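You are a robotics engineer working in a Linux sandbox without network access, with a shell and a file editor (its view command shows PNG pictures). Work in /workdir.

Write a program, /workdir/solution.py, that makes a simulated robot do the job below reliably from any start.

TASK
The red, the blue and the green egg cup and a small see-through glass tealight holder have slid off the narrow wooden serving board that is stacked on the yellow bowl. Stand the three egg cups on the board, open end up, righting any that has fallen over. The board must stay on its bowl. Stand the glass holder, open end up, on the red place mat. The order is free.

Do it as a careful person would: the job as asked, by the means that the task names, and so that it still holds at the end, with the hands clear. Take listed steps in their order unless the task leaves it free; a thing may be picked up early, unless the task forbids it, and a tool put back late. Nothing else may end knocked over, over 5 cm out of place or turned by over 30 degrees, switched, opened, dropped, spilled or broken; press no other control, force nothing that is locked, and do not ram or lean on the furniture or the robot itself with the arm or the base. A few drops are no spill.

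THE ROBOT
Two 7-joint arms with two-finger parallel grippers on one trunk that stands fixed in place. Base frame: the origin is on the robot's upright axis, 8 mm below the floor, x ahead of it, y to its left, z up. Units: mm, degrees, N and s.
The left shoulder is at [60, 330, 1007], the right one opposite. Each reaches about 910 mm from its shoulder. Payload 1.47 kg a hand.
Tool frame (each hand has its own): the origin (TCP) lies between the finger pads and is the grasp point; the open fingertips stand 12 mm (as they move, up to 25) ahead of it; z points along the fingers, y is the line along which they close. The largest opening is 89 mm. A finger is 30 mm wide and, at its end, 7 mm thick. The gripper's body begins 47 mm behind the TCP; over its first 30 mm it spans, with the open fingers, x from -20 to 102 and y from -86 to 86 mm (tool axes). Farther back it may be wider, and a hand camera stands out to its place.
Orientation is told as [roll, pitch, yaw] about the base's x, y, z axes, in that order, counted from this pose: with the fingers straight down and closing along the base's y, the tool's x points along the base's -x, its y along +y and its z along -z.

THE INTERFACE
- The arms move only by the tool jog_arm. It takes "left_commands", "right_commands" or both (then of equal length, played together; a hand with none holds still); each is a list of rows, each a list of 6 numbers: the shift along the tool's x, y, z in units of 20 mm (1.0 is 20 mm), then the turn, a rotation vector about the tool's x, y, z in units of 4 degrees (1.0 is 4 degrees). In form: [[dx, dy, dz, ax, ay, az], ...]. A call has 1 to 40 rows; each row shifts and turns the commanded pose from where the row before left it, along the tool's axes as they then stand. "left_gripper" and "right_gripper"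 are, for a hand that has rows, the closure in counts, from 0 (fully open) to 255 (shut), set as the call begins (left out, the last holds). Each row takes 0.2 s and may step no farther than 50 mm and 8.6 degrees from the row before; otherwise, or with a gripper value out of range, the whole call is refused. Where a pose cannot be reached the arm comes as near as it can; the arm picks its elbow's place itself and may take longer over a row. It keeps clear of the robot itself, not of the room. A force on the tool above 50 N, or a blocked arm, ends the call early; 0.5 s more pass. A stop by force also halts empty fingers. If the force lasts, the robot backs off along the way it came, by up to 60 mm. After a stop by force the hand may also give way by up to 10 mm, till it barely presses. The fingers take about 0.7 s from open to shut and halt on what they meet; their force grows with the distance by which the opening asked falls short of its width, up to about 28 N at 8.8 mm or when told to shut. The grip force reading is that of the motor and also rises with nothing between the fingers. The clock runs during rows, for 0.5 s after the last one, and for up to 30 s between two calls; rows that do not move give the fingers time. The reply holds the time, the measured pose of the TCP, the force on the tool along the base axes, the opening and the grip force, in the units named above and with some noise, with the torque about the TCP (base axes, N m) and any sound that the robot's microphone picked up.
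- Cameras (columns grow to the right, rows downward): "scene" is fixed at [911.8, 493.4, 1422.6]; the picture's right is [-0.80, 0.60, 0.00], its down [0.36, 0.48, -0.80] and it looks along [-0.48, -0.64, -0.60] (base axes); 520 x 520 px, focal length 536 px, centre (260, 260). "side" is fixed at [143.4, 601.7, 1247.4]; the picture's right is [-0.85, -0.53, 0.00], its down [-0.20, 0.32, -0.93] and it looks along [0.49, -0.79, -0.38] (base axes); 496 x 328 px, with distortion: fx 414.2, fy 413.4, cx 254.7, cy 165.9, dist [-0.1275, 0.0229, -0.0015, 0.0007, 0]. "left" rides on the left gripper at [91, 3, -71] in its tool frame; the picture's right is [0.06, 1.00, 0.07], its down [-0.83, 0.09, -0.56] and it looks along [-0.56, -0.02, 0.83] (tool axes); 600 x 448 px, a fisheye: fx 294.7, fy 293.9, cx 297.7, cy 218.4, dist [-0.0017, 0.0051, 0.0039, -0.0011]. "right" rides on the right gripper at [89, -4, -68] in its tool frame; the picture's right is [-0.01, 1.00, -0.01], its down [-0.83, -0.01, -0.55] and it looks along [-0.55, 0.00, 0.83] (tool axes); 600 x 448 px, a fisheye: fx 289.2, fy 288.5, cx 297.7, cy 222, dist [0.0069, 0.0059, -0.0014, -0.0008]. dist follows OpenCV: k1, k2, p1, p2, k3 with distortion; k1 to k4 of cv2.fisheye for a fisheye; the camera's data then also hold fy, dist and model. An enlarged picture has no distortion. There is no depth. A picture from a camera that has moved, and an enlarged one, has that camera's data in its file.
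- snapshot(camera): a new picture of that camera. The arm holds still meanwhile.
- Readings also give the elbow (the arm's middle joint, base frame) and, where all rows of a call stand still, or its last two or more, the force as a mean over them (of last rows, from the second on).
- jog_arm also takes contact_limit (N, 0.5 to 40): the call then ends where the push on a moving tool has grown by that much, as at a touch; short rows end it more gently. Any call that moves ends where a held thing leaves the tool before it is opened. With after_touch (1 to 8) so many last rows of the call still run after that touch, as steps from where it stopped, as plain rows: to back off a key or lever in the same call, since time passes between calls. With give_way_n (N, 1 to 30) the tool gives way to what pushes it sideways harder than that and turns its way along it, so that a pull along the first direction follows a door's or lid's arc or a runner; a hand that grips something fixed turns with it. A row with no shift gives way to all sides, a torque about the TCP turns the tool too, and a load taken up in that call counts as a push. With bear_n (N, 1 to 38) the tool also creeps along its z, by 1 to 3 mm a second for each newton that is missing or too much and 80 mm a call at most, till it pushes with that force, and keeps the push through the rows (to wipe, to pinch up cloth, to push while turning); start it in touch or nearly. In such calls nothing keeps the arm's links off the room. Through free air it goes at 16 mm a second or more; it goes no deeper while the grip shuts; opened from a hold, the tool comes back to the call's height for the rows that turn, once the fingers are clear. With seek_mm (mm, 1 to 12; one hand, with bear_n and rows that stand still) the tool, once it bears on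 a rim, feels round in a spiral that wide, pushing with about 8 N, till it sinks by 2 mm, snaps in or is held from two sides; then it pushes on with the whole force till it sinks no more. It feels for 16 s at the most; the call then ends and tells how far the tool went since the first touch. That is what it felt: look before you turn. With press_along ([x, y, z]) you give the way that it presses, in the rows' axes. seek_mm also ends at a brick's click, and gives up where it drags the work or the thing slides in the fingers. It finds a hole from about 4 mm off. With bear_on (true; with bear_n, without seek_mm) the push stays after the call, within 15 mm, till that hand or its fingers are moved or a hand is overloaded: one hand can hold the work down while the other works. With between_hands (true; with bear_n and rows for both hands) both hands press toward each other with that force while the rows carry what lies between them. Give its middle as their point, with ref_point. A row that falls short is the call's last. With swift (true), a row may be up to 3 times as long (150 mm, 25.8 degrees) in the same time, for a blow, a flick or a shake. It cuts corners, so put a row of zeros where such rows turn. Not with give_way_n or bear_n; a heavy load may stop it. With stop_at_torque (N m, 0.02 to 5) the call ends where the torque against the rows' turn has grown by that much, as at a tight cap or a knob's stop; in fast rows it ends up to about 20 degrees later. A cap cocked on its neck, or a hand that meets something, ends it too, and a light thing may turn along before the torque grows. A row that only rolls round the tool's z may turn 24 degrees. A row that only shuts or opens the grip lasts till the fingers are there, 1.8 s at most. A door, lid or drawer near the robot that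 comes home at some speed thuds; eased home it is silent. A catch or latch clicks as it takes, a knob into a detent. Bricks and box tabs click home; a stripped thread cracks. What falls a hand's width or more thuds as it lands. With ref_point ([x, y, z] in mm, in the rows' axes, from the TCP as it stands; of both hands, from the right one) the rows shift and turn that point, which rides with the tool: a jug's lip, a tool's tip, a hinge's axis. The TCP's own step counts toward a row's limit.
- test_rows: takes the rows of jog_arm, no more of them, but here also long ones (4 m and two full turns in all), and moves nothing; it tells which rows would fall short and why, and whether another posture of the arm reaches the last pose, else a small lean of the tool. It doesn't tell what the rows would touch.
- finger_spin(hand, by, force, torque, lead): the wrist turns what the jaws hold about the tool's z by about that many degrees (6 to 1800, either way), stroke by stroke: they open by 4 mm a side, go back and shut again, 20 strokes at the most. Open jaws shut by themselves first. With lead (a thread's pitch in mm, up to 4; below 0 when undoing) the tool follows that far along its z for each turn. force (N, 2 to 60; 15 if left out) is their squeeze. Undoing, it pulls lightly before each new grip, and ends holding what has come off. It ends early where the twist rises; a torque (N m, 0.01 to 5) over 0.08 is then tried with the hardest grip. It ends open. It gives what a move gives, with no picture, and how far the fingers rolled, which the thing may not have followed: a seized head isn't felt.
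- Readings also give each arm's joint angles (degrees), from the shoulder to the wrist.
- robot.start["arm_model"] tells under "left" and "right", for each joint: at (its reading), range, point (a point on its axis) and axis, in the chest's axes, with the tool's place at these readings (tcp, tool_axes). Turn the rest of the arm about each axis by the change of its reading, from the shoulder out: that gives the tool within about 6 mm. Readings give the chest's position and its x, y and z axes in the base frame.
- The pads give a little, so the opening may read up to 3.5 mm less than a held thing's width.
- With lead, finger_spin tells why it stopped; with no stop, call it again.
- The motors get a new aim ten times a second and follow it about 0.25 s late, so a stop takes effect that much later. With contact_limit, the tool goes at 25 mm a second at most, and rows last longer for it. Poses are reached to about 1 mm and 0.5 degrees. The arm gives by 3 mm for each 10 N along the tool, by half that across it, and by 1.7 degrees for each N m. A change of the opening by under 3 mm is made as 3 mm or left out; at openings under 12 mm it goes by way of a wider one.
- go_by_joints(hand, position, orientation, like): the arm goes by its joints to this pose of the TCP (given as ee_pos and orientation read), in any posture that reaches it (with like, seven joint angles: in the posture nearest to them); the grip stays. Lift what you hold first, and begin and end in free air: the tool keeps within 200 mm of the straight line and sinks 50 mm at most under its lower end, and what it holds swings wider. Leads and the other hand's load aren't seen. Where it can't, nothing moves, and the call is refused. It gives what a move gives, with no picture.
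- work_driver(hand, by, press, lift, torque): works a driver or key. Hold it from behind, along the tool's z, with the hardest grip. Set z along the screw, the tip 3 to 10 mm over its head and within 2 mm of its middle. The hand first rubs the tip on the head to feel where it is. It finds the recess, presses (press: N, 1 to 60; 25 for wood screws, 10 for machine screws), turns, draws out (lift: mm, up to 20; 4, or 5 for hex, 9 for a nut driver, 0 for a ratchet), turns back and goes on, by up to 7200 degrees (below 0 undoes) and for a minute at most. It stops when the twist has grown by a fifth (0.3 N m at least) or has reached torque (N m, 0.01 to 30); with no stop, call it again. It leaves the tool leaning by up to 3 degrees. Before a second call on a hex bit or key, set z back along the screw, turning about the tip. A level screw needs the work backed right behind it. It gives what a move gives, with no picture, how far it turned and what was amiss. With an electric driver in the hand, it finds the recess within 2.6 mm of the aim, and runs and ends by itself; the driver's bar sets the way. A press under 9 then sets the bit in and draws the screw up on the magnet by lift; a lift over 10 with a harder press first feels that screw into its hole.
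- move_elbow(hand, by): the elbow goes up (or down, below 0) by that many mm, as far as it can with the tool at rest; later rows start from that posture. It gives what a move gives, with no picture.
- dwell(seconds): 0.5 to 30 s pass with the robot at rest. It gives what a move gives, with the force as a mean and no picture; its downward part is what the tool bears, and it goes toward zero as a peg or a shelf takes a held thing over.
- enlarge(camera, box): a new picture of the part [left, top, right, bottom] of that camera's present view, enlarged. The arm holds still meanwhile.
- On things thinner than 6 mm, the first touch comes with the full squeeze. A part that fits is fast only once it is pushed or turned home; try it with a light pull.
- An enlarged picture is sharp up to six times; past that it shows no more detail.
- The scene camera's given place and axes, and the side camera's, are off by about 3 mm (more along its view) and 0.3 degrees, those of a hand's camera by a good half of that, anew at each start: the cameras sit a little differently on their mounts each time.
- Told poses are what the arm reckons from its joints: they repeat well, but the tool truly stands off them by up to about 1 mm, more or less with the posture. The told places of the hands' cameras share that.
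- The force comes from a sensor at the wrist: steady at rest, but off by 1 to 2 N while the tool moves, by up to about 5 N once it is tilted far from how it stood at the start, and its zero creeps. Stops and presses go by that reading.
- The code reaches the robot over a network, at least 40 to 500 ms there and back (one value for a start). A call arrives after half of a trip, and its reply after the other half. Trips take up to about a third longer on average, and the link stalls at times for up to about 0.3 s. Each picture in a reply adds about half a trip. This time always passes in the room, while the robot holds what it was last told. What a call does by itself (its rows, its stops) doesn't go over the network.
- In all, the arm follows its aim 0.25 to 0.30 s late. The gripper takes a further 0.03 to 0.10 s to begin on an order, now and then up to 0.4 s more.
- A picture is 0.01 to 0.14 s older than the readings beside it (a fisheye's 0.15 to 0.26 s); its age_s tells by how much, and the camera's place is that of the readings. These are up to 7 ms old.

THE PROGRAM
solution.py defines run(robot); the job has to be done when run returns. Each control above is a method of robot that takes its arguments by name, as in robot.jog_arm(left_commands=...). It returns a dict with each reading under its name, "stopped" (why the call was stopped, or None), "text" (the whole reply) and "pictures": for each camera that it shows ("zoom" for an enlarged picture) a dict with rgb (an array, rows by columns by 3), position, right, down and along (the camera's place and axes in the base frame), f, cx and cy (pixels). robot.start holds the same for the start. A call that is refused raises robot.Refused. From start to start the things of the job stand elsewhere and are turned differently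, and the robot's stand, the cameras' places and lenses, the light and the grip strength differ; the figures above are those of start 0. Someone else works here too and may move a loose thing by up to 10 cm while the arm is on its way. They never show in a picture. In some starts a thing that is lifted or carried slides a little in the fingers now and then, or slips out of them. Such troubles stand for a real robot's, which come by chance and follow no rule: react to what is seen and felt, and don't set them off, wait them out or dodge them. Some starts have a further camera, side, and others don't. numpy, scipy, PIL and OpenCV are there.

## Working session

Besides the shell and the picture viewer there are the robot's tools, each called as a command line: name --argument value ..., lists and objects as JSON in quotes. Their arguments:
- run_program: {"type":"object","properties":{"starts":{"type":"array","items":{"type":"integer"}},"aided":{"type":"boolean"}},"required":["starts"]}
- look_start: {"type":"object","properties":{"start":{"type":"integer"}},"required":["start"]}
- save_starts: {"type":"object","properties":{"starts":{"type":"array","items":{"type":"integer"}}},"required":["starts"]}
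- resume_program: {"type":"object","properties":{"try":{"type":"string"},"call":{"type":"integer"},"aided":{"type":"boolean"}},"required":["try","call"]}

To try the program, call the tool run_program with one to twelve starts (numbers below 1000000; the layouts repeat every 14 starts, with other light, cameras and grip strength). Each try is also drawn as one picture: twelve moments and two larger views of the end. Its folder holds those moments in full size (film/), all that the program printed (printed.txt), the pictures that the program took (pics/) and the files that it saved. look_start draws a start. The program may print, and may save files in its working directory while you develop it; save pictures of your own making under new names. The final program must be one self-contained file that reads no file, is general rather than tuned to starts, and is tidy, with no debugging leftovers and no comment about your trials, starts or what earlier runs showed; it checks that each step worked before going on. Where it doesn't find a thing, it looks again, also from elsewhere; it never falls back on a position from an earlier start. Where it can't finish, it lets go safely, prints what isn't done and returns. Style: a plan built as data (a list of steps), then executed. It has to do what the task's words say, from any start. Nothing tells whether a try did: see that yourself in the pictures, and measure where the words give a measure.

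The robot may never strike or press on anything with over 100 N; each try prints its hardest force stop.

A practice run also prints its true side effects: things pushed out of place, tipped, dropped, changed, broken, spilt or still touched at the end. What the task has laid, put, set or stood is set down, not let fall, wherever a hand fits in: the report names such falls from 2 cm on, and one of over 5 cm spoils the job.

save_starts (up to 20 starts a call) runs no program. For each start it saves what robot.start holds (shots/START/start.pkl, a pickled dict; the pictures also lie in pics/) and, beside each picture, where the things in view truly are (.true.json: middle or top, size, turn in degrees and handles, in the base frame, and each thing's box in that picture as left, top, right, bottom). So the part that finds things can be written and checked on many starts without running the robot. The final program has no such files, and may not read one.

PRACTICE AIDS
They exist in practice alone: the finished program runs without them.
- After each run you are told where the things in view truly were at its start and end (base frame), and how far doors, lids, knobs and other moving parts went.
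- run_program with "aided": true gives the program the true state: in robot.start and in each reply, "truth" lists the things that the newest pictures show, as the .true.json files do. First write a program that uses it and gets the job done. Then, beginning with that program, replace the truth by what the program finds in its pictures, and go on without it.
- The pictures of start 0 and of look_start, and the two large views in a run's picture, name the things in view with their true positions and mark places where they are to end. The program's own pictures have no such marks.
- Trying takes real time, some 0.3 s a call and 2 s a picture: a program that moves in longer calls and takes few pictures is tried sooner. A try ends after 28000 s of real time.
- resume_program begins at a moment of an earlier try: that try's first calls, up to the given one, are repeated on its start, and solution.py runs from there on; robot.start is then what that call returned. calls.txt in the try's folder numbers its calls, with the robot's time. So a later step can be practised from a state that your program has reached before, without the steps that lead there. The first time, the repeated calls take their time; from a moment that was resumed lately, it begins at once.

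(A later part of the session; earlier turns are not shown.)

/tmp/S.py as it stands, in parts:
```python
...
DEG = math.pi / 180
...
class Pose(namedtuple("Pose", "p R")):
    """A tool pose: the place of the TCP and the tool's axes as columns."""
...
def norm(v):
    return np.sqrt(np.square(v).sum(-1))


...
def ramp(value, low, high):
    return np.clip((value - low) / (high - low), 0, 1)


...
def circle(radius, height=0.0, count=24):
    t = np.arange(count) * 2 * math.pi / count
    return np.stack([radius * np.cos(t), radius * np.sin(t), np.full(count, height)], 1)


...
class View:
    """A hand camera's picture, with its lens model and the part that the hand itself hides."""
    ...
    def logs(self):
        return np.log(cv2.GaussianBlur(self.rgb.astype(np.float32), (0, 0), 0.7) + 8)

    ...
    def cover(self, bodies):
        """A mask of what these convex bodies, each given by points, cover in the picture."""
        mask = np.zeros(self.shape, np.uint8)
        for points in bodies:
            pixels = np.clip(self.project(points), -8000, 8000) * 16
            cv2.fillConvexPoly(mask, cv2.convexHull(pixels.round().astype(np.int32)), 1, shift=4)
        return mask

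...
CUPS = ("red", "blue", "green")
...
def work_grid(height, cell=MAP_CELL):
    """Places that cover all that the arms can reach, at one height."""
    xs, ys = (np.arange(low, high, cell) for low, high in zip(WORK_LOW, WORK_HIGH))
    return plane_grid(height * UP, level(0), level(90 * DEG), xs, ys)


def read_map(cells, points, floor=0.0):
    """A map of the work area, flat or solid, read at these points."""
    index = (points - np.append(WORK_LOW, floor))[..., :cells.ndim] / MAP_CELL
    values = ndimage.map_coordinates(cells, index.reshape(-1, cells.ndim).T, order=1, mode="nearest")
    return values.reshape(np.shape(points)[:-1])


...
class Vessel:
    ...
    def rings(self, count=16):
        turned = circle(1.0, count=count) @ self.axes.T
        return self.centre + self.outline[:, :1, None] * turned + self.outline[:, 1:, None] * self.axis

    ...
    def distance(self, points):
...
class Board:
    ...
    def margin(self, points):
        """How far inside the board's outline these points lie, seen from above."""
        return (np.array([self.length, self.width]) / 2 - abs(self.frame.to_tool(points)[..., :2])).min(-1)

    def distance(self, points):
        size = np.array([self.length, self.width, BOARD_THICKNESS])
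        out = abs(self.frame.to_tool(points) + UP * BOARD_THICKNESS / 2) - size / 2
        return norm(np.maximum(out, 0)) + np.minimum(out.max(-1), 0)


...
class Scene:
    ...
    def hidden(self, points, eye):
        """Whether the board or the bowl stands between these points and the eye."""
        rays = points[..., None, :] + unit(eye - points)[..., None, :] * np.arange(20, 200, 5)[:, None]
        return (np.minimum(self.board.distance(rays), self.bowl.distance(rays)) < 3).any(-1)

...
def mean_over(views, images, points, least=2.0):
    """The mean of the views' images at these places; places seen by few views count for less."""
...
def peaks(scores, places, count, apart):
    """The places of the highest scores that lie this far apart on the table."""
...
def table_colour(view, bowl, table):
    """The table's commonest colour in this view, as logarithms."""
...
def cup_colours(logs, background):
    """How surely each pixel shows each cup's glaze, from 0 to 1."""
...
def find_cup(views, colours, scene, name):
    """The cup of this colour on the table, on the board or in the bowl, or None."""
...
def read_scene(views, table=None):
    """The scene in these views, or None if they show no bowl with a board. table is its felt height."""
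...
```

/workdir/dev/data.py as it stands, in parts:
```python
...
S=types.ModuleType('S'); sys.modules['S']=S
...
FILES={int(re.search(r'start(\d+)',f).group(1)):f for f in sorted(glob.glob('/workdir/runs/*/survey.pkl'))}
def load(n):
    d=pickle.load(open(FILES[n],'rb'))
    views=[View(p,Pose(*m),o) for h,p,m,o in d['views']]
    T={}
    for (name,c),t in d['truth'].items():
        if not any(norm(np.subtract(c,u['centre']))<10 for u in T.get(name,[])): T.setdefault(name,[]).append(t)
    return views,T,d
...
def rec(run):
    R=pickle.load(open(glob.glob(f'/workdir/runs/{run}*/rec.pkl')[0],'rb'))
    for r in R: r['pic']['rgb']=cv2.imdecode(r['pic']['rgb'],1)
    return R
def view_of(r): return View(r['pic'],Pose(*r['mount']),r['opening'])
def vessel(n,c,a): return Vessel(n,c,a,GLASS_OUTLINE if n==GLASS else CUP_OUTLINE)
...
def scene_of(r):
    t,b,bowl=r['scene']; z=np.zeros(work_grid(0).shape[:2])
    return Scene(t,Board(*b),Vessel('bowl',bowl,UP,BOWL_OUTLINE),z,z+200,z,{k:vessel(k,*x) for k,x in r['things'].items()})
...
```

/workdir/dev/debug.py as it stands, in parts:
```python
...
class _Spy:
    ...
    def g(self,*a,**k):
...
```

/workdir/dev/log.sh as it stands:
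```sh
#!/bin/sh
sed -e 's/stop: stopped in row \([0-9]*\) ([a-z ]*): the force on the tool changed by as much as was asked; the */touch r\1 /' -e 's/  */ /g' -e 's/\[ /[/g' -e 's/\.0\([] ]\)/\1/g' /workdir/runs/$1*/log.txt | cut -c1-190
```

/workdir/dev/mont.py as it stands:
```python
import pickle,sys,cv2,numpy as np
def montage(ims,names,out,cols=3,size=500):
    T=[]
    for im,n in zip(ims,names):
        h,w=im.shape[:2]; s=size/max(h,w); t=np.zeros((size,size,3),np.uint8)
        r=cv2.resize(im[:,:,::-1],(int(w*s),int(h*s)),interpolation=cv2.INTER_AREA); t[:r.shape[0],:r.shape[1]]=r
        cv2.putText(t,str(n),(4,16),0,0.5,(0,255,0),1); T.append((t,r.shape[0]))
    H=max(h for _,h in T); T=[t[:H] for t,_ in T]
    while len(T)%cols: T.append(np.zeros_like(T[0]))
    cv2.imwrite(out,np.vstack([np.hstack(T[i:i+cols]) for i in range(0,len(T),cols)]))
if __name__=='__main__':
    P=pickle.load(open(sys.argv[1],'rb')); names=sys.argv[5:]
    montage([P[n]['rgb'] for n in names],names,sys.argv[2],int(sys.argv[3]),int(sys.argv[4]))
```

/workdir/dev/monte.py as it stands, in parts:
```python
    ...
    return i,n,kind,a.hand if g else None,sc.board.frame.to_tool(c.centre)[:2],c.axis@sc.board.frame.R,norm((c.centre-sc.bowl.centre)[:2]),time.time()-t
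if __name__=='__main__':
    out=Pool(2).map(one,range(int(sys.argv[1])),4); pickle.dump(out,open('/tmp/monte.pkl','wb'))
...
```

View /workdir/view/a.png

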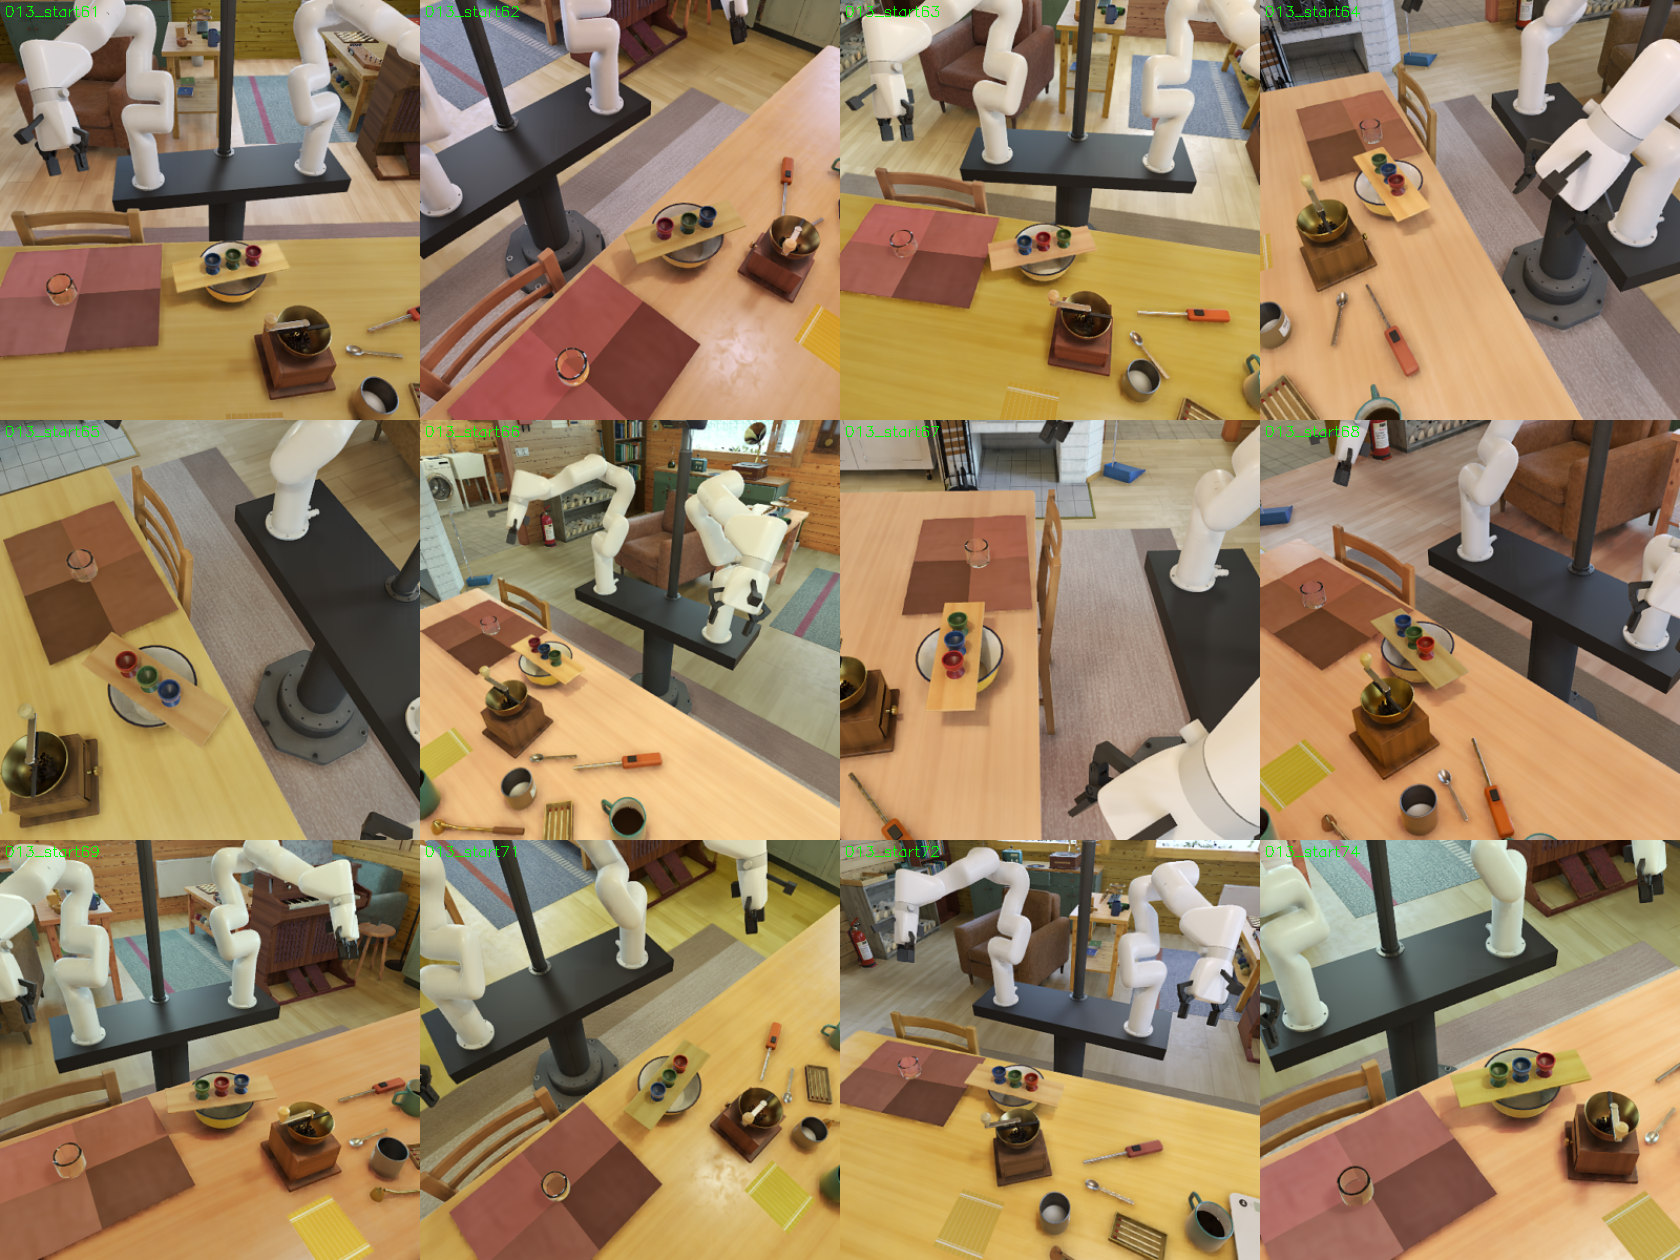

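```bash
cd /workdir && cat dev/data.py dev/show.py; dev/log.sh 013_start63 | head -80
```

```text
import sys,glob,pickle,re,time,types
sys.path.insert(0,'/workdir/dev')
from mont import montage
S=types.ModuleType('S'); sys.modules['S']=S
_src=''.join(open(f).read() for f in sorted(glob.glob('/workdir/src/*.py')))
open('/tmp/S.py','w').write(_src)
exec(compile(_src,'/tmp/S.py','exec'),S.__dict__)
globals().update({k:v for k,v in S.__dict__.items() if not k.startswith('__')})
FILES={int(re.search(r'start(\d+)',f).group(1)):f for f in sorted(glob.glob('/workdir/runs/*/survey.pkl'))}
def load(n):
    d=pickle.load(open(FILES[n],'rb'))
    views=[View(p,Pose(*m),o) for h,p,m,o in d['views']]
    T={}
    for (name,c),t in d['truth'].items():
        if not any(norm(np.subtract(c,u['centre']))<10 for u in T.get(name,[])): T.setdefault(name,[]).append(t)
    return views,T,d
def save(im,f): cv2.imwrite(f,np.ascontiguousarray(im[:,:,::-1]) if im.ndim==3 else im)
def rec(run):
    R=pickle.load(open(glob.glob(f'/workdir/runs/{run}*/rec.pkl')[0],'rb'))
    for r in R: r['pic']['rgb']=cv2.imdecode(r['pic']['rgb'],1)
    return R
def view_of(r): return View(r['pic'],Pose(*r['mount']),r['opening'])
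def vessel(n,c,a): return Vessel(n,c,a,GLASS_OUTLINE if n==GLASS else CUP_OUTLINE)
def draw(v,th,im,col=(0,255,255)):
    for ring in th.rings(32): cv2.polylines(im,[np.int32(np.clip(v.project(ring),-5000,5000))],True,col,1)
    return im
def scene_of(r):
    t,b,bowl=r['scene']; z=np.zeros(work_grid(0).shape[:2])
    return Scene(t,Board(*b),Vessel('bowl',bowl,UP,BOWL_OUTLINE),z,z+200,z,{k:vessel(k,*x) for k,x in r['things'].items()})
def true_of(r,th):
    c=[t for t in r['truth'] or [] if t['name']==('tealight holder' if th.name==GLASS else 'egg cup')]
    return min(c,key=lambda t:norm(th.centre-t['centre'])) if c else None
np.set_printoptions(precision=1,suppress=True,linewidth=200,floatmode='fixed')
"""show.py RUN FIRSTCALL LASTCALL [cols size]: pictures taken between two calls, with believed outlines"""
import sys; sys.path.insert(0,'dev')
from data import *
R=rec(sys.argv[1]); rngs=[tuple(map(int,x.split('-'))) for x in sys.argv[2].split(',')]
ims=[];names=[]
for r in R:
    if any(g[0]<=r['call']<=g[-1] for g in rngs):
        v=view_of(r); im=v.rgb.copy()
        if r['held']: draw(v,vessel(*r['held']).carried_to(v.tool),im)
        elif r['things'] and len(r['step'])>1 and r['step'][1] in r['things']: draw(v,vessel(r['step'][1],*r['things'][r['step'][1]]),im)
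        ims.append(im); names.append('%d %s'%(r['call'],' '.join(map(str,r['step'] or ()))))
montage(ims,names,'view/a.png',int(sys.argv[3]) if len(sys.argv)>3 else 4,int(sys.argv[4]) if len(sys.argv)>4 else 330)
#0 t0 survey
 table 755.1 board [595.6 -92.4 841.7] 108 | glass [470 -183 784] 0 | red [633 93 776] 0 | blue [667 284 776] 0 | green [700 137 776] 0 cpu23
#18 t32 feel_table
 #23 touch r21 [628.8, 495.8, 778.4] [0.1, 0.4, 0.7] 0.0
 table 754.1 [754]
#24 t70 inspect glass
 at [468.1 -182.6 783.1] tilt0 err [1.1 -0.6 0.1] tilt 0
#31 t87 pick glass
 p[468.1 -182.6 789.1] h50 t0 r0 w68+19 held[0 0 6] [0 0 -1] gap14.7 top99 cpu0
 at [467.6 -181.3 783.1] tilt0 err [0.6 0.7 0.1] tilt 0
 gripped 66.5 [0.7, -0.5, 0] [17.4, 11.4, 2.7, 136.4, -1.2, 32.2, -28.9]
 opening 66.5
#37 t100 put glass
 p[576 -516 790.6] h3 t0 r0 w68+19 held[0 0 6] [0 0 -1] gap95.7 top66 cpu0
 #42 touch r18 [577.2, -516.3, 790.7] [0.0, -0.2, -1.4] 66.1
 release dz -0.1
 at [578.1 -515.8 784.6] tilt0 err [2.1 0.2 0.6] tilt 0
#45 t118 inspect green
 at [699.3 135.3 775.1] tilt0 err [2.3 -1.7 1.1] tilt 0
#52 t130 pick green
 p[697.7 134.7 791.6] h20 t20 r0 w43+19 held[-4 0 16] [0.3 0 -0.9] gap20 top98 cpu1
 SETBACK the green one is not where it was expected [677.3 127.6 852] 62.3 [22.1, 32.1, -1.2, 97.3, -20.7, 37.1, 56.3]
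#55 t140 survey
 table 754.1 board [595.7 -92.1 840.7] 108 | glass [579 -517 783] 0 | red [633 93 775] 0 | blue [667 284 775] 0 | green [660 219 775] 0 cpu20
#72 t169 inspect red
 at [630.5 92.8 775.2] tilt0 err [0.5 -1.2 1.2] tilt 0
#78 t205 pick red
 p[630.5 92.8 791.2] h30 t0 r0 w43+19 held[0 0 16] [0 0 -1] gap24.6 top140 cpu1
 at [630.8 93.8 775.2] tilt0 err [0.8 -0.2 1.2] tilt 0
 gripped 41.4 [0.0, 0.6, 0.4] [23.3, 40.1, -1.1, 89.5, 1.1, 50.5, 51.7]
 opening 41.4
#84 t226 put red
 load [1.6 0 18.6] [0 0 -1] tilt0 err [2 1.1 -0.6] tilt 0
 p[592.8 -88.2 880.4] h3 t0 r0 w43+19 held[1.6 0 18.6] [0 0 -1] gap19.2 top165 cpu0
 load [0.6 0 20.2] [0 0 -1] tilt0 err [1.5 -0.3 -2.7] tilt 0
 #91 touch r25 [592.9, -88.7, 878.1] [-0.1, 0.7, 0.7] 41.0
 load [0.5 0 20.4] [0 0 -1] tilt0 err [1.5 -0.6 -3.3] tilt 0
 release dz -2.3
 at [596 -87.8 861.8] tilt0 err [4 0.2 0.8] tilt 0
#95 t254 inspect green
 at [659.2 216.3 775.1] tilt0 err [1.2 -1.7 1.1] tilt 0
#101 t263 pick green
 p[659.2 216.3 791.1] h-70 t0 r0 w43+19 held[0 0 16] [0 0 -1] gap24.4 top101 cpu2
 at [659 215.7 775.1] tilt0 err [1 -2.3 1.1] tilt 0
 gripped 41.4 [0.0, 0.6, -0.1] [1.3, 39.5, 11.7, 91.6, -9.8, 50.1, -53.2]
 opening 41.4
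#107 t280 put green
 load [0.9 0 18.3] [0 0 -1] tilt0 err [1.1 -2.8 -1.6] tilt 1
 p[577.3 -34.9 880] h-87 t0 r0 w43+19 held[0.9 0 18.3] [0 0 -1] gap18.8 top156 cpu0
 load [0.3 0 19.1] [0 0 -1] tilt0 err [0.2 -2.6 -2] tilt 0
 #114 touch r25 [576.5, -34.3, 877.7] [0.2, 0.4, 0.1] 41.4
 load [0.1 0 19.4] [0 0 -1] tilt0 err [-0.5 -2.5 -2.7] tilt 0
 release dz -2.3
 at [577.5 -36.3 861.7] tilt0 err [0.5 -4.3 0.7] tilt 0
#118 t308 inspect blue
 at [665.8 282.2 775.1] tilt0 err [1.8 -0.8 1.1] tilt 0
#124 t316 pick blue
 p[665 282 791.2] h10 t10 r0 w43+19 held[-2 0 16] [0.2 0 -1] gap36.2 top100 cpu1
 at [665.8 283.3 775.1] tilt0 err [1.8 0.3 1.1] tilt 0
 gripped 40.7 [0.1, 0.6, 0.1] [8.2, 33.1, -3.5, 104.9, -1.1, 32.5, 16.3]
 opening 40.7
#130 t333 put blue
 load [-1.3 0 18.5] [0.2 0 -1] tilt0 err [2.9 -0 -1.5] tilt 0
 p[610.4 -138.8 880.2] h-57 t10 r0 w43+19 held[-1.3 0 18.5] [0.2 0 -1] gap16.4 top190 cpu1
 load [-1.5 0 18.5] [0.2 0 -1] tilt0 err [1.3 -2.9 -1.5] tilt 0
 #137 touch r22 [609.5, -138.4, 878.1] [0.0, 0.7, 0.5] 40.7
 load [-0.9 0 18.2] [0.2 0 -1] tilt0 err [1.8 -2.3 -1] tilt 0
 release dz -2.1
 at [612 -141.5 861.7] tilt0 err [3 -3.5 0.7] tilt 0
#141 t362 survey
 table 754.1 board [595.8 -92.1 840.7] 108 | glass [579 -517 783] 0 | red [596 -89 862] 0 | blue [612 -138 862] 0 | green [579 -32 862] 0 cpu10
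end #158 t391 cpu126
```

```bash
cd /workdir && python3 dev/show.py 013_start64 10-18,134-157,199-205 4 400
```

```text
(no output)
```

View /workdir/view/a.png

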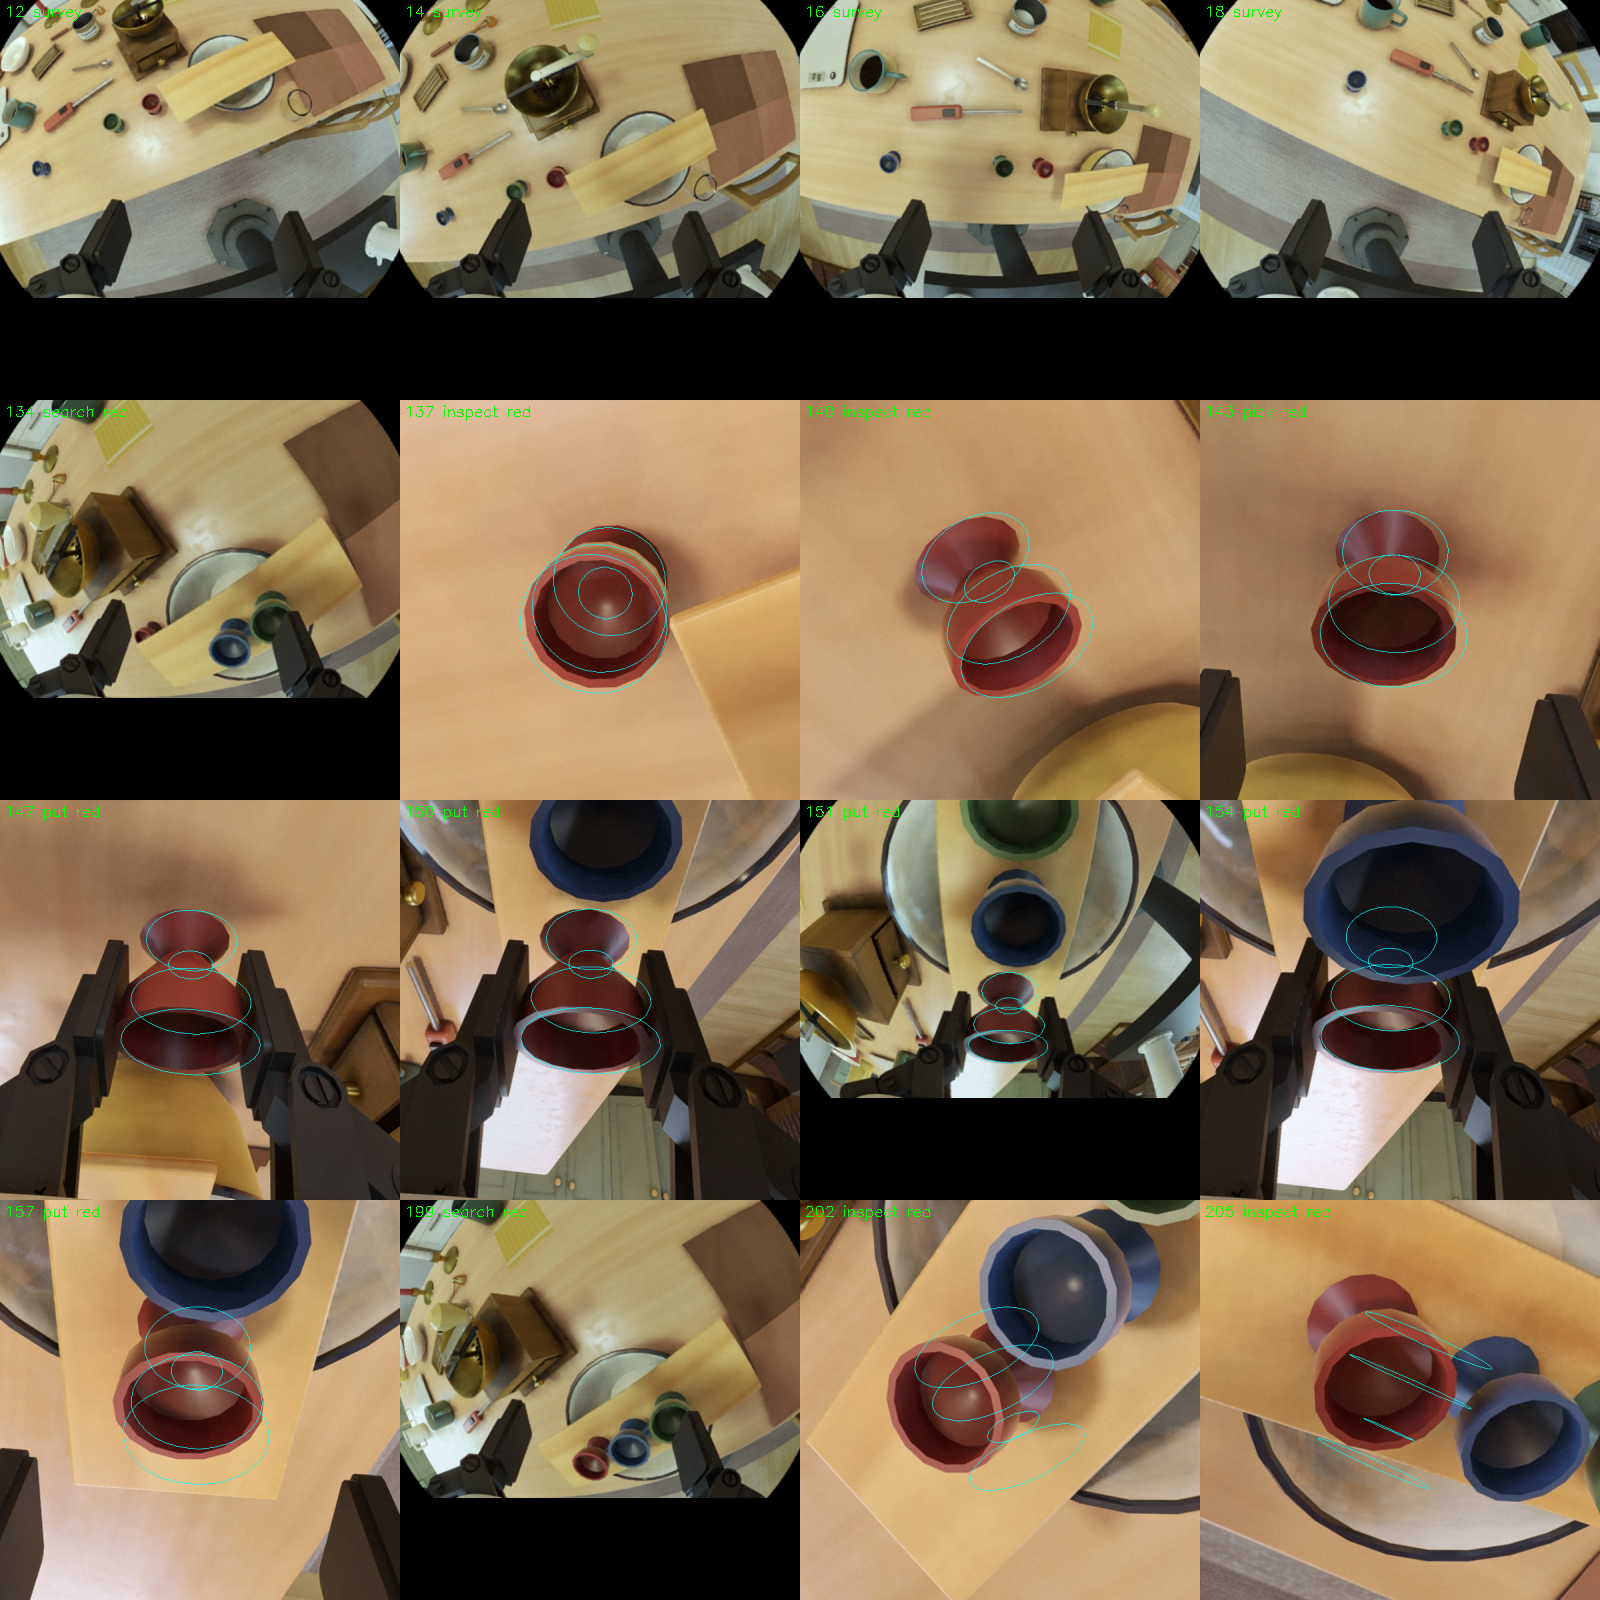

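```bash
cd /workdir && ls dev; cat > dev/colour_stats.py <<'E'
import sys; sys.path.insert(0,'dev')
from data import *
import os
rows=[]
for d in sorted(glob.glob('runs/*/rec.pkl')):
    run=d.split('/')[1]
    R=pickle.load(open(d,'rb'))
    first=[r for r in R if r['step'] and r['step'][0]=='survey'][:8]
    later=[r for r in R if r['things'] and len(r['things'])==4]
    if not later: continue
    for r in first: r['pic']['rgb']=cv2.imdecode(r['pic']['rgb'],1)
    # where the cups began
    begin={}
    for r in R:
        if r['things']:
            for k,x in r['things'].items(): begin.setdefault(k,x)
    sc=scene_of(later[0])
    out=run.ljust(12)
    for hand,rs in (('R',first[:2]),('L',first[4:])):
        px={k:[] for k in CUPS}; tc=[]
        for r in rs:
            v=view_of(r); tc.append(table_colour(v,sc.bowl.centre,sc.table))
            for k in CUPS:
                th=vessel(k,*begin[k]); rings=th.rings()
                if sc.hidden(rings.reshape(-1,3),v.position).mean()>0.2: continue
                m=cv2.erode(v.cover([rings[1:].reshape(-1,3)]),None,iterations=2)*v.clear
                px[k].append(v.logs[m>0])
        tc=np.mean(tc,0)
        out+=' |%s tab rg%.2f gb%.2f'%(hand,tc[0]-tc[1],tc[1]-tc[2])
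        if px['red'] and len(np.vstack(px['red'])):
            p=np.vstack(px['red']); out+=' red rg %.2f %.2f gb %.2f'%(*np.percentile(p[:,0]-p[:,1],[25,50]),np.median(p[:,1]-p[:,2]))
        if hand=='L':
            for k in CUPS:
                if px[k] and len(np.vstack(px[k])): out+=' %s %.2f'%(k[0],cup_colours(np.vstack(px[k]),tc)[k].mean())
    print(out)
E
python3 dev/colour_stats.py
```

```text
base.py
build.sh
collect.py
data.py
debug.py
ends.py
eval_close.py
eval_plan.py
eval_scene.py
log.sh
mont.py
monte.py
show.py
show_load.py
sub.py
007_start5   |R tab rg0.22 gb0.46 red rg 0.71 0.93 gb -0.01 |L tab rg0.11 gb0.46 red rg 0.90 1.09 gb -0.27 r 0.90 b 0.88 g 0.80
008_start1   |R tab rg0.26 gb0.37 red rg 0.92 1.14 gb -0.01 |L tab rg0.26 gb0.35 red rg 1.11 1.21 gb 0.07 r 0.97 b 0.60 g 0.98
008_start2   |R tab rg0.23 gb0.66 |L tab rg0.18 gb0.77 red rg 1.06 1.23 gb -0.01 r 0.96 b 0.77 g 0.98
008_start3   |R tab rg0.20 gb0.53 |L tab rg0.18 gb0.41 red rg 0.79 0.94 gb 0.13 r 0.84 b 0.73 g 0.88
008_start6   |R tab rg0.28 gb0.26 red rg 1.00 1.22 gb -0.04 |L tab rg0.21 gb0.31 red rg 0.82 1.03 gb -0.02 r 0.86 b 0.48 g 0.97
009_start0   |R tab rg0.20 gb0.49 |L tab rg0.22 gb0.58 red rg 0.90 1.03 gb 0.63 r 0.94 b 0.59 g 0.96
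009_start10  |R tab rg0.09 gb0.54 |L tab rg0.06 gb0.60 red rg 0.70 0.80 gb 0.29 r 0.69 b 0.67 g 0.89
009_start11  |R tab rg0.27 gb0.41 |L tab rg0.27 gb0.37 red rg 0.74 0.82 gb 0.15 r 0.63 b 0.83 g 0.97
009_start12  |R tab rg0.21 gb0.56 |L tab rg0.08 gb0.49 b 0.88 g 0.86
009_start13  |R tab rg0.08 gb0.70 |L tab rg0.07 gb0.62 red rg 0.89 1.08 gb -0.06 r 0.92 b 0.75 g 0.58
010_start0   |R tab rg0.20 gb0.49 |L tab rg0.21 gb0.58 red rg 0.92 1.04 gb 0.68 r 0.94 b 0.58 g 0.95
010_start14  |R tab rg0.18 gb1.08 |L tab rg0.05 gb0.82 red rg 0.58 0.67 gb 0.36 r 0.37 b 0.64 g 0.78
010_start28  |R tab rg0.18 gb0.45 |L tab rg0.13 gb0.49 red rg 0.85 0.97 gb 0.27 r 0.92 b 0.69 g 0.95
013_start61  |R tab rg0.18 gb0.71 red rg 0.72 0.91 gb 0.06 |L tab rg0.17 gb0.53 red rg 0.82 1.01 gb -0.08 r 0.86 b 0.86 g 0.85
013_start62  |R tab rg0.21 gb0.45 red rg 0.76 0.97 gb 0.06 |L tab rg0.15 gb0.44 red rg 0.63 0.79 gb -0.02 r 0.64 b 0.63 g 0.90
013_start63  |R tab rg0.18 gb0.59 red rg 0.70 0.86 gb 0.09 |L tab rg0.18 gb0.68 red rg 0.97 1.14 gb 0.21 r 0.96 b 0.68 g 0.93
013_start64  |R tab rg0.14 gb0.28 |L tab rg0.08 gb0.32 red rg 0.53 0.66 gb 0.15 r 0.40 b 0.63 g 0.87
013_start65  |R tab rg0.16 gb0.43 red rg 0.58 0.72 gb 0.21 |L tab rg0.17 gb0.55 red rg 0.80 0.93 gb 0.40 r 0.84 b 0.63 g 0.94
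013_start66  |R tab rg0.24 gb0.33 |L tab rg0.21 gb0.27 red rg 0.88 1.00 gb 0.02 r 0.89 b 0.68 g 0.95
013_start67  |R tab rg0.18 gb0.35 |L tab rg0.23 gb0.23 red rg 0.77 0.88 gb -0.07 r 0.80 b 0.82 g 0.95
013_start68  |R tab rg0.24 gb0.36 |L tab rg0.32 gb0.40 b 0.68 g 0.97
013_start69  |R tab rg0.29 gb0.47 |L tab rg0.27 gb0.41 red rg 0.69 0.83 gb 0.33 r 0.58 b 0.74 g 0.95
013_start71  |R tab rg0.27 gb0.51 red rg 0.90 1.06 gb 0.42 |L tab rg0.24 gb0.47 red rg 1.02 1.12 gb 0.37 r 0.95 b 0.72 g 0.99
013_start72  |R tab rg0.15 gb0.66 |L tab rg0.18 gb0.65 red rg 0.87 1.01 gb 0.50 r 0.89 b 0.71 g 0.99
013_start74  |R tab rg0.36 gb0.30 red rg 0.83 1.00 gb 0.03 |L tab rg0.34 gb0.30 red rg 0.88 1.04 gb 0.10 r 0.78 b 0.67 g 0.97
```

```bash
cd /workdir && cat dev/sub.py && cat > dev/surveys.py <<'E'
"""caches every recorded survey as /tmp/sv/NAME.pkl: (records, truth)"""
import sys,os; sys.path.insert(0,'/workdir/dev')
from data import *
os.makedirs('/tmp/sv',exist_ok=True)
def build():
    for d in sorted(glob.glob('/workdir/runs/*/rec.pkl')):
        run=d.split('/')[-2]
        if glob.glob(f'/tmp/sv/{run}_*'): continue
        R=[r for r in pickle.load(open(d,'rb')) if r['step'] and r['step'][0]=='survey' and r['pic'].get('model')=='fisheye']
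        for i in range(0,len(R)-7,8):
            T={}
            for r in R[i:i+8]:
                for t in r['truth'] or []:
                    if 'centre' in t and not any(norm(np.subtract(t['centre'],u['centre']))<10 for u in T.get(t['name'],[])): T.setdefault(t['name'],[]).append(t)
            pickle.dump(([(r['pic'],r['mount'],r['opening']) for r in R[i:i+8]],T),open(f'/tmp/sv/{run}_{i//8}.pkl','wb'))
    for n in FILES:
        if os.path.exists(f'/tmp/sv/old{n}.pkl'): continue
        _,T,d=load(n); pickle.dump(([(p,m,o) for h,p,m,o in d['views']],T),open(f'/tmp/sv/old{n}.pkl','wb'))
def tweak(rgb,sat=1,gain=(1,1,1)):
    f=rgb.astype(np.float32); g=f@np.float32([.3,.59,.11]); f=g[...,None]+sat*(f-g[...,None])
    return np.uint8(np.clip(f*gain,0,255))
def survey(name,sat=1,gain=(1,1,1)):
    V,T=pickle.load(open(f'/tmp/sv/{name}.pkl','rb')); views=[]
    for p,m,o in V:
        p=dict(p)
        if p['rgb'].ndim<3: p['rgb']=cv2.imdecode(p['rgb'],1)
        p['rgb']=tweak(p['rgb'],sat,gain); views.append(View(p,Pose(*m),o))
    return views,T
def names(): return sorted(os.path.basename(f)[:-4] for f in glob.glob('/tmp/sv/*.pkl'))
def bare(name,sat=1):
    """the scene before things are found"""
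    f=f'/tmp/sv/bare/{name}_{sat}.pkl'; os.makedirs('/tmp/sv/bare',exist_ok=True)
    views,T=survey(name,sat)
    if not os.path.exists(f):
        class Stop(Exception): pass
        def grab(v,c,s): pickle.dump((c,s),open(f,'wb')); raise Stop
        old,S.find_glass=S.find_glass,grab
        try: read_scene(views)
        except Stop: pass
        S.find_glass=old
    return (views,T)+pickle.load(open(f,'rb'))
if __name__=='__main__':
    build(); print(len(names()),names())
    v,T=survey('013_start64_0'); print(len(v),T['egg cup'][0],T['tealight holder'],list(T))
    print([len(survey(n)[0]) for n in names() if n.startswith('old')])
E
python3 dev/surveys.py; df -h /tmp | tail -1
```

```text
def sub(f,a,b):
    import glob
    f=glob.glob('/workdir/src/%s*'%f)[0] if '/' not in f else f
    s=open(f).read(); assert s.count(a)==1,(f,a,s.count(a)); open(f,'w').write(s.replace(a,b))
def between(f,a,b,new):
    import glob
    f=glob.glob('/workdir/src/%s*'%f)[0] if '/' not in f else f
    s=open(f).read(); assert s.count(a)==1,(f,a,s.count(a)); i=s.index(a); j=s.index(b,i) if b else len(s); open(f,'w').write(s[:i]+new+s[j:])
79 ['007_start5_0', '007_start5_1', '007_start5_2', '007_start5_3', '007_start5_4', '008_start1_0', '008_start1_1', '008_start2_0', '008_start2_1', '008_start3_0', '008_start3_1', '008_start3_2', '008_start6_0', '008_start6_1', '009_start0_0', '009_start0_1', '009_start0_10', '009_start0_2', '009_start0_3', '009_start0_4', '009_start0_5', '009_start0_6', '009_start0_7', '009_start0_8', '009_start0_9', '009_start10_0', '009_start10_1', '009_start11_0', '009_start11_1', '009_start11_2', '009_start12_0', '009_start12_1', '009_start13_0', '009_start13_1', '010_start0_0', '010_start0_1', '010_start14_0', '010_start14_1', '010_start28_0', '010_start28_1',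 '013_start61_0', '013_start61_1', '013_start62_0', '013_start62_1', '013_start63_0', '013_start63_1', '013_start63_2', '013_start64_0', '013_start64_1', '013_start64_2', '013_start65_0', '013_start65_1', '013_start66_0', '013_start66_1', '013_start67_0', '013_start67_1', '013_start68_0', '013_start68_1', '013_start69_0', '013_start69_1', '013_start71_0', '013_start71_1', '013_start72_0', '013_start72_1', '013_start74_0', '013_start74_1', 'old0', 'old10', 'old11', 'old12', 'old13', 'old15', 'old2', 'old3', 'old4', 'old5', 'old6', 'old7', 'old9']
8 {'name': 'egg cup', 'centre': [636.0, 313.0, 769.0], 'size': [43.0, 43.0, 41.0], 'yaw': -169.0, 'tilt': 0, 'foot_top_z': [748.0, 789.0]} [{'name': 'tealight holder', 'centre': [552.0, -102.0, 777.0], 'size': [68.0, 68.0, 58.0], 'yaw': -73.0, 'tilt': 0, 'foot_top_z': [748.0, 806.0]}] ['egg cup', 'serving board', 'tealight holder', 'place mat', 'enamel bowl', 'coffee mill crank', 'coffee mill', 'coffee mill drawer', 'teaspoon', 'lighter button', 'gas lighter', 'stoneware mug', 'spent match tin', 'long match']
[10, 10, 10, 10, 10, 10, 10, 10, 10, 10, 10, 10, 10]
/dev/vda        252G  3.3G   78G   4% /
```

```bash
cd /workdir && cat > dev/eval_cups.py <<'E'
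"""eval_cups.py SAT [names]: for each colour, rank and likeness of the true candidate and the best false one"""
import sys; sys.path.insert(0,'dev')
from surveys import *
from multiprocessing import Pool
cv2.setNumThreads(1)
SKIP=('007_start5_2','007_start5_3','007_start5_4','010_start0')
def one(a):
    name,sat,which=a
    views,T,colours,scene=bare(name,sat)
    out=name.ljust(14); bad=False
    for k in which:
        seen=[]; lk=S.likeness
        def spy(p,c):
            v=lk(p,c)
            if not seen or seen[-1][0] is not c: seen.append((c,v))
            return min(v,0.69+v/1000)
        S.likeness=spy; got=S.find_cup(views,colours,scene,k); S.likeness=lk
        def d(c): return min(norm(c.centre-t['centre']) for t in T.get('egg cup',[{'centre':[0,0,0]}]))
        good=[(i,v,c) for i,(c,v) in enumerate(seen) if d(c)<16]; false=[(v,c) for c,v in seen if d(c)>=16]
        f=max(false,key=lambda x:x[0]) if false else (0,None)
        if good:
            i,v,c=max(good,key=lambda g:g[1]); t=min(T['egg cup'],key=lambda t:norm(c.centre-t['centre']))
            dt=abs(c.tilt/DEG-t['tilt']); flag=v<0.5 or v<f[0]+0.15 or i>1 or d(c)>7 or dt>30 and 180-dt>30
            out+=' | %s #%d %.2f/%.2f e%.0f t%.0f%s'%(k[0],i,v,f[0],d(c),dt,' !' if flag else ''); bad|=flag
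        else: out+=' | %s MISSED %.2f'%(k[0],f[0]); bad=True
        if f[0]>0.36: out+=' F%s'%f[1].centre.round().astype(int); bad=True
    return bad,out
if __name__=='__main__':
    sat=float(sys.argv[1]); which=[c for c in CUPS if c[0] in sys.argv[2]]
    ns=sys.argv[3:] or [n for n in names() if not n.startswith(SKIP) and not (n.startswith('009_start0_') and n[-2:] not in ('_0','_1'))]
    with Pool(2) as p: res=p.map(one,[(n,sat,which) for n in ns],1)
    for bad,o in res:
        if bad or sys.argv[3:]: print(o)
    print(sum(b for b,_ in res),'flagged of',len(res))
E
export OMP_NUM_THREADS=1 OPENBLAS_NUM_THREADS=1; time python3 dev/eval_cups.py 1 r
```

```text
Still running in the background as job /tmp/bash_jobs.1000/0c88ee5610ff (pid 4638).
```

```bash
cat /tmp/bash_jobs.1000/0c88ee5610ff/stdout /tmp/bash_jobs.1000/0c88ee5610ff/stderr
```

```text
008_start2_0   | r #3 0.89/0.00 e5 t1 !
008_start3_1   | r #3 0.77/0.00 e4 t7 !
009_start10_1  | r #0 0.54/0.40 e7 t19 ! F[645 -56 686]
009_start11_0  | r #2 0.87/0.00 e2 t2 !
009_start11_2  | r #0 0.68/0.71 e3 t5 ! F[673  72 896]
009_start12_1  | r #0 0.84/0.71 e2 t3 ! F[616  21 887]
009_start13_1  | r #2 0.86/0.00 e2 t3 !
010_start14_0  | r #1 0.48/0.00 e3 t4 !
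013_start61_0  | r #0 0.87/0.44 e3 t2 F[755 405 771]
013_start61_1  | r #0 0.80/0.43 e4 t9 F[754 410 770]
013_start62_0  | r #0 0.60/0.00 e7 t4 !
013_start64_0  | r #0 0.30/0.00 e8 t148 !
013_start64_1  | r MISSED 0.33
013_start64_2  | r #0 0.35/0.38 e6 t21 ! F[761  42 669]
013_start65_1  | r #0 0.57/0.48 e6 t13 ! F[633 -18 884]
013_start66_1  | r #3 0.73/0.00 e5 t7 !
013_start68_0  | r #3 0.93/0.02 e3 t0 !
013_start68_1  | r #3 0.82/0.01 e3 t5 !
013_start69_0  | r #0 0.53/0.00 e7 t17 !
013_start69_1  | r #0 0.61/0.58 e7 t15 ! F[ 569 -128  723]
013_start71_0  | r #3 0.88/0.00 e4 t1 !
013_start71_1  | r #0 0.80/0.47 e4 t6 F[683  88 689]
013_start72_0  | r #2 0.85/0.00 e4 t2 !
013_start74_1  | r #0 0.77/0.88 e4 t7 ! F[639  85 917]
old15          | r #0 0.91/0.48 e4 t1 F[982 820 789]
old4           | r #0 0.87/0.42 e4 t1 F[710 550 767]
26 flagged of 65

real	11m0.921s
user	20m36.930s
sys	0m33.701s
```

```bash
cd /workdir && cat > dev/eval_rank.py <<'E'
import sys; sys.path.insert(0,'dev')
from surveys import *
from eval_cups import SKIP
from multiprocessing import Pool
cv2.setNumThreads(1)
cell=4.0
span=np.arange(-11,12)*cell; ring=np.uint8(abs(np.hypot(*np.meshgrid(span,span))-42)<3)
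def one(a):
    name,sat=a
    _,T,colours,scene=bare(name,1.0); views,_=survey(name,sat)
    colours=[table_colour(v,scene.bowl.centre,scene.table) for v in views]
    grids=np.array([work_grid(scene.table+h,cell) for h in (22,50,80,108)])
    poss=[(read_map(scene.top,grids[0])>0)&(read_map(scene.clutter,grids[0])<110)]+[(scene.board.margin(g)>0)|(scene.bowl.distance(g)<0) for g in grids[1:]]
    res=[]
    def tints(lo,hi): 
        gl=[np.float32(ramp(v.logs[...,0]-v.logs[...,1]-c[0]+c[1],lo,hi)) for v,c in zip(views,colours)]
        return gl,[mean_over(views,gl,g,3) for g in grids]
    gl,_=tints(.3,.6)
    true=max(T['egg cup'],key=lambda t:mean_over(views,gl,np.array(t['centre'])+circle(8.)[None],1).mean())['centre']
    for lo,hi in ((.35,.65),(.25,.65),(.2,.85)):
        _,tt=tints(lo,hi)
        for mode in range(3):
            sc=[]
            for t,p in zip(tt,poss):
                t=t**2; c=cv2.GaussianBlur(t,(0,0),(11 if mode==0 else 9)/cell); w=cv2.GaussianBlur(t,(0,0),30/cell); m=cv2.dilate(c,ring)
                sc.append(p*(c-1.6*w if mode==0 else c-0.6*w-0.5*m if mode==1 else c-0.8*m))
            pk=peaks(np.array(sc),grids,12,45)
            res.append(next((i for i,(c,_) in enumerate(pk) if norm((c-true)[:2])<22 and abs(c[2]-true[2])<35),12))
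    return name,res
if __name__=='__main__':
    ns=[n for n in names() if not n.startswith(SKIP) and not (n.startswith('009_start0_') and n[-2:] not in ('_0','_1'))]
    for sat in (0.8,1.0,1.25):
        with Pool(2) as p: res=p.map(one,[(n,sat) for n in ns],1)
        A=np.array([r for _,r in res]); print(sat,'sum',A.sum(0),'max',A.max(0))
        for n,r in res:
            if min(r)>1: print('  ',n,r)
E
export OMP_NUM_THREADS=1 OPENBLAS_NUM_THREADS=1; time python3 dev/eval_rank.py
```

```text
0.8 sum [12 12 12  2 12 12 13 12 12] max [12 12 12  2 12 12 12 12 12]
   013_start68_0 [12, 12, 12, 2, 12, 12, 12, 12, 12]
1.0 sum [ 4 12  0  4  3  2  3 12 12] max [ 2 12  0  2  2  2  2 12 12]
1.25 sum [ 6  3  3 11  8  6  8 14  2] max [ 2  2  2  2  3  2  2 12  2]
   013_start68_0 [2, 2, 2, 2, 2, 2, 2, 12, 2]
real	8m6.943s
user	13m49.477s
sys	1m40.820s
```

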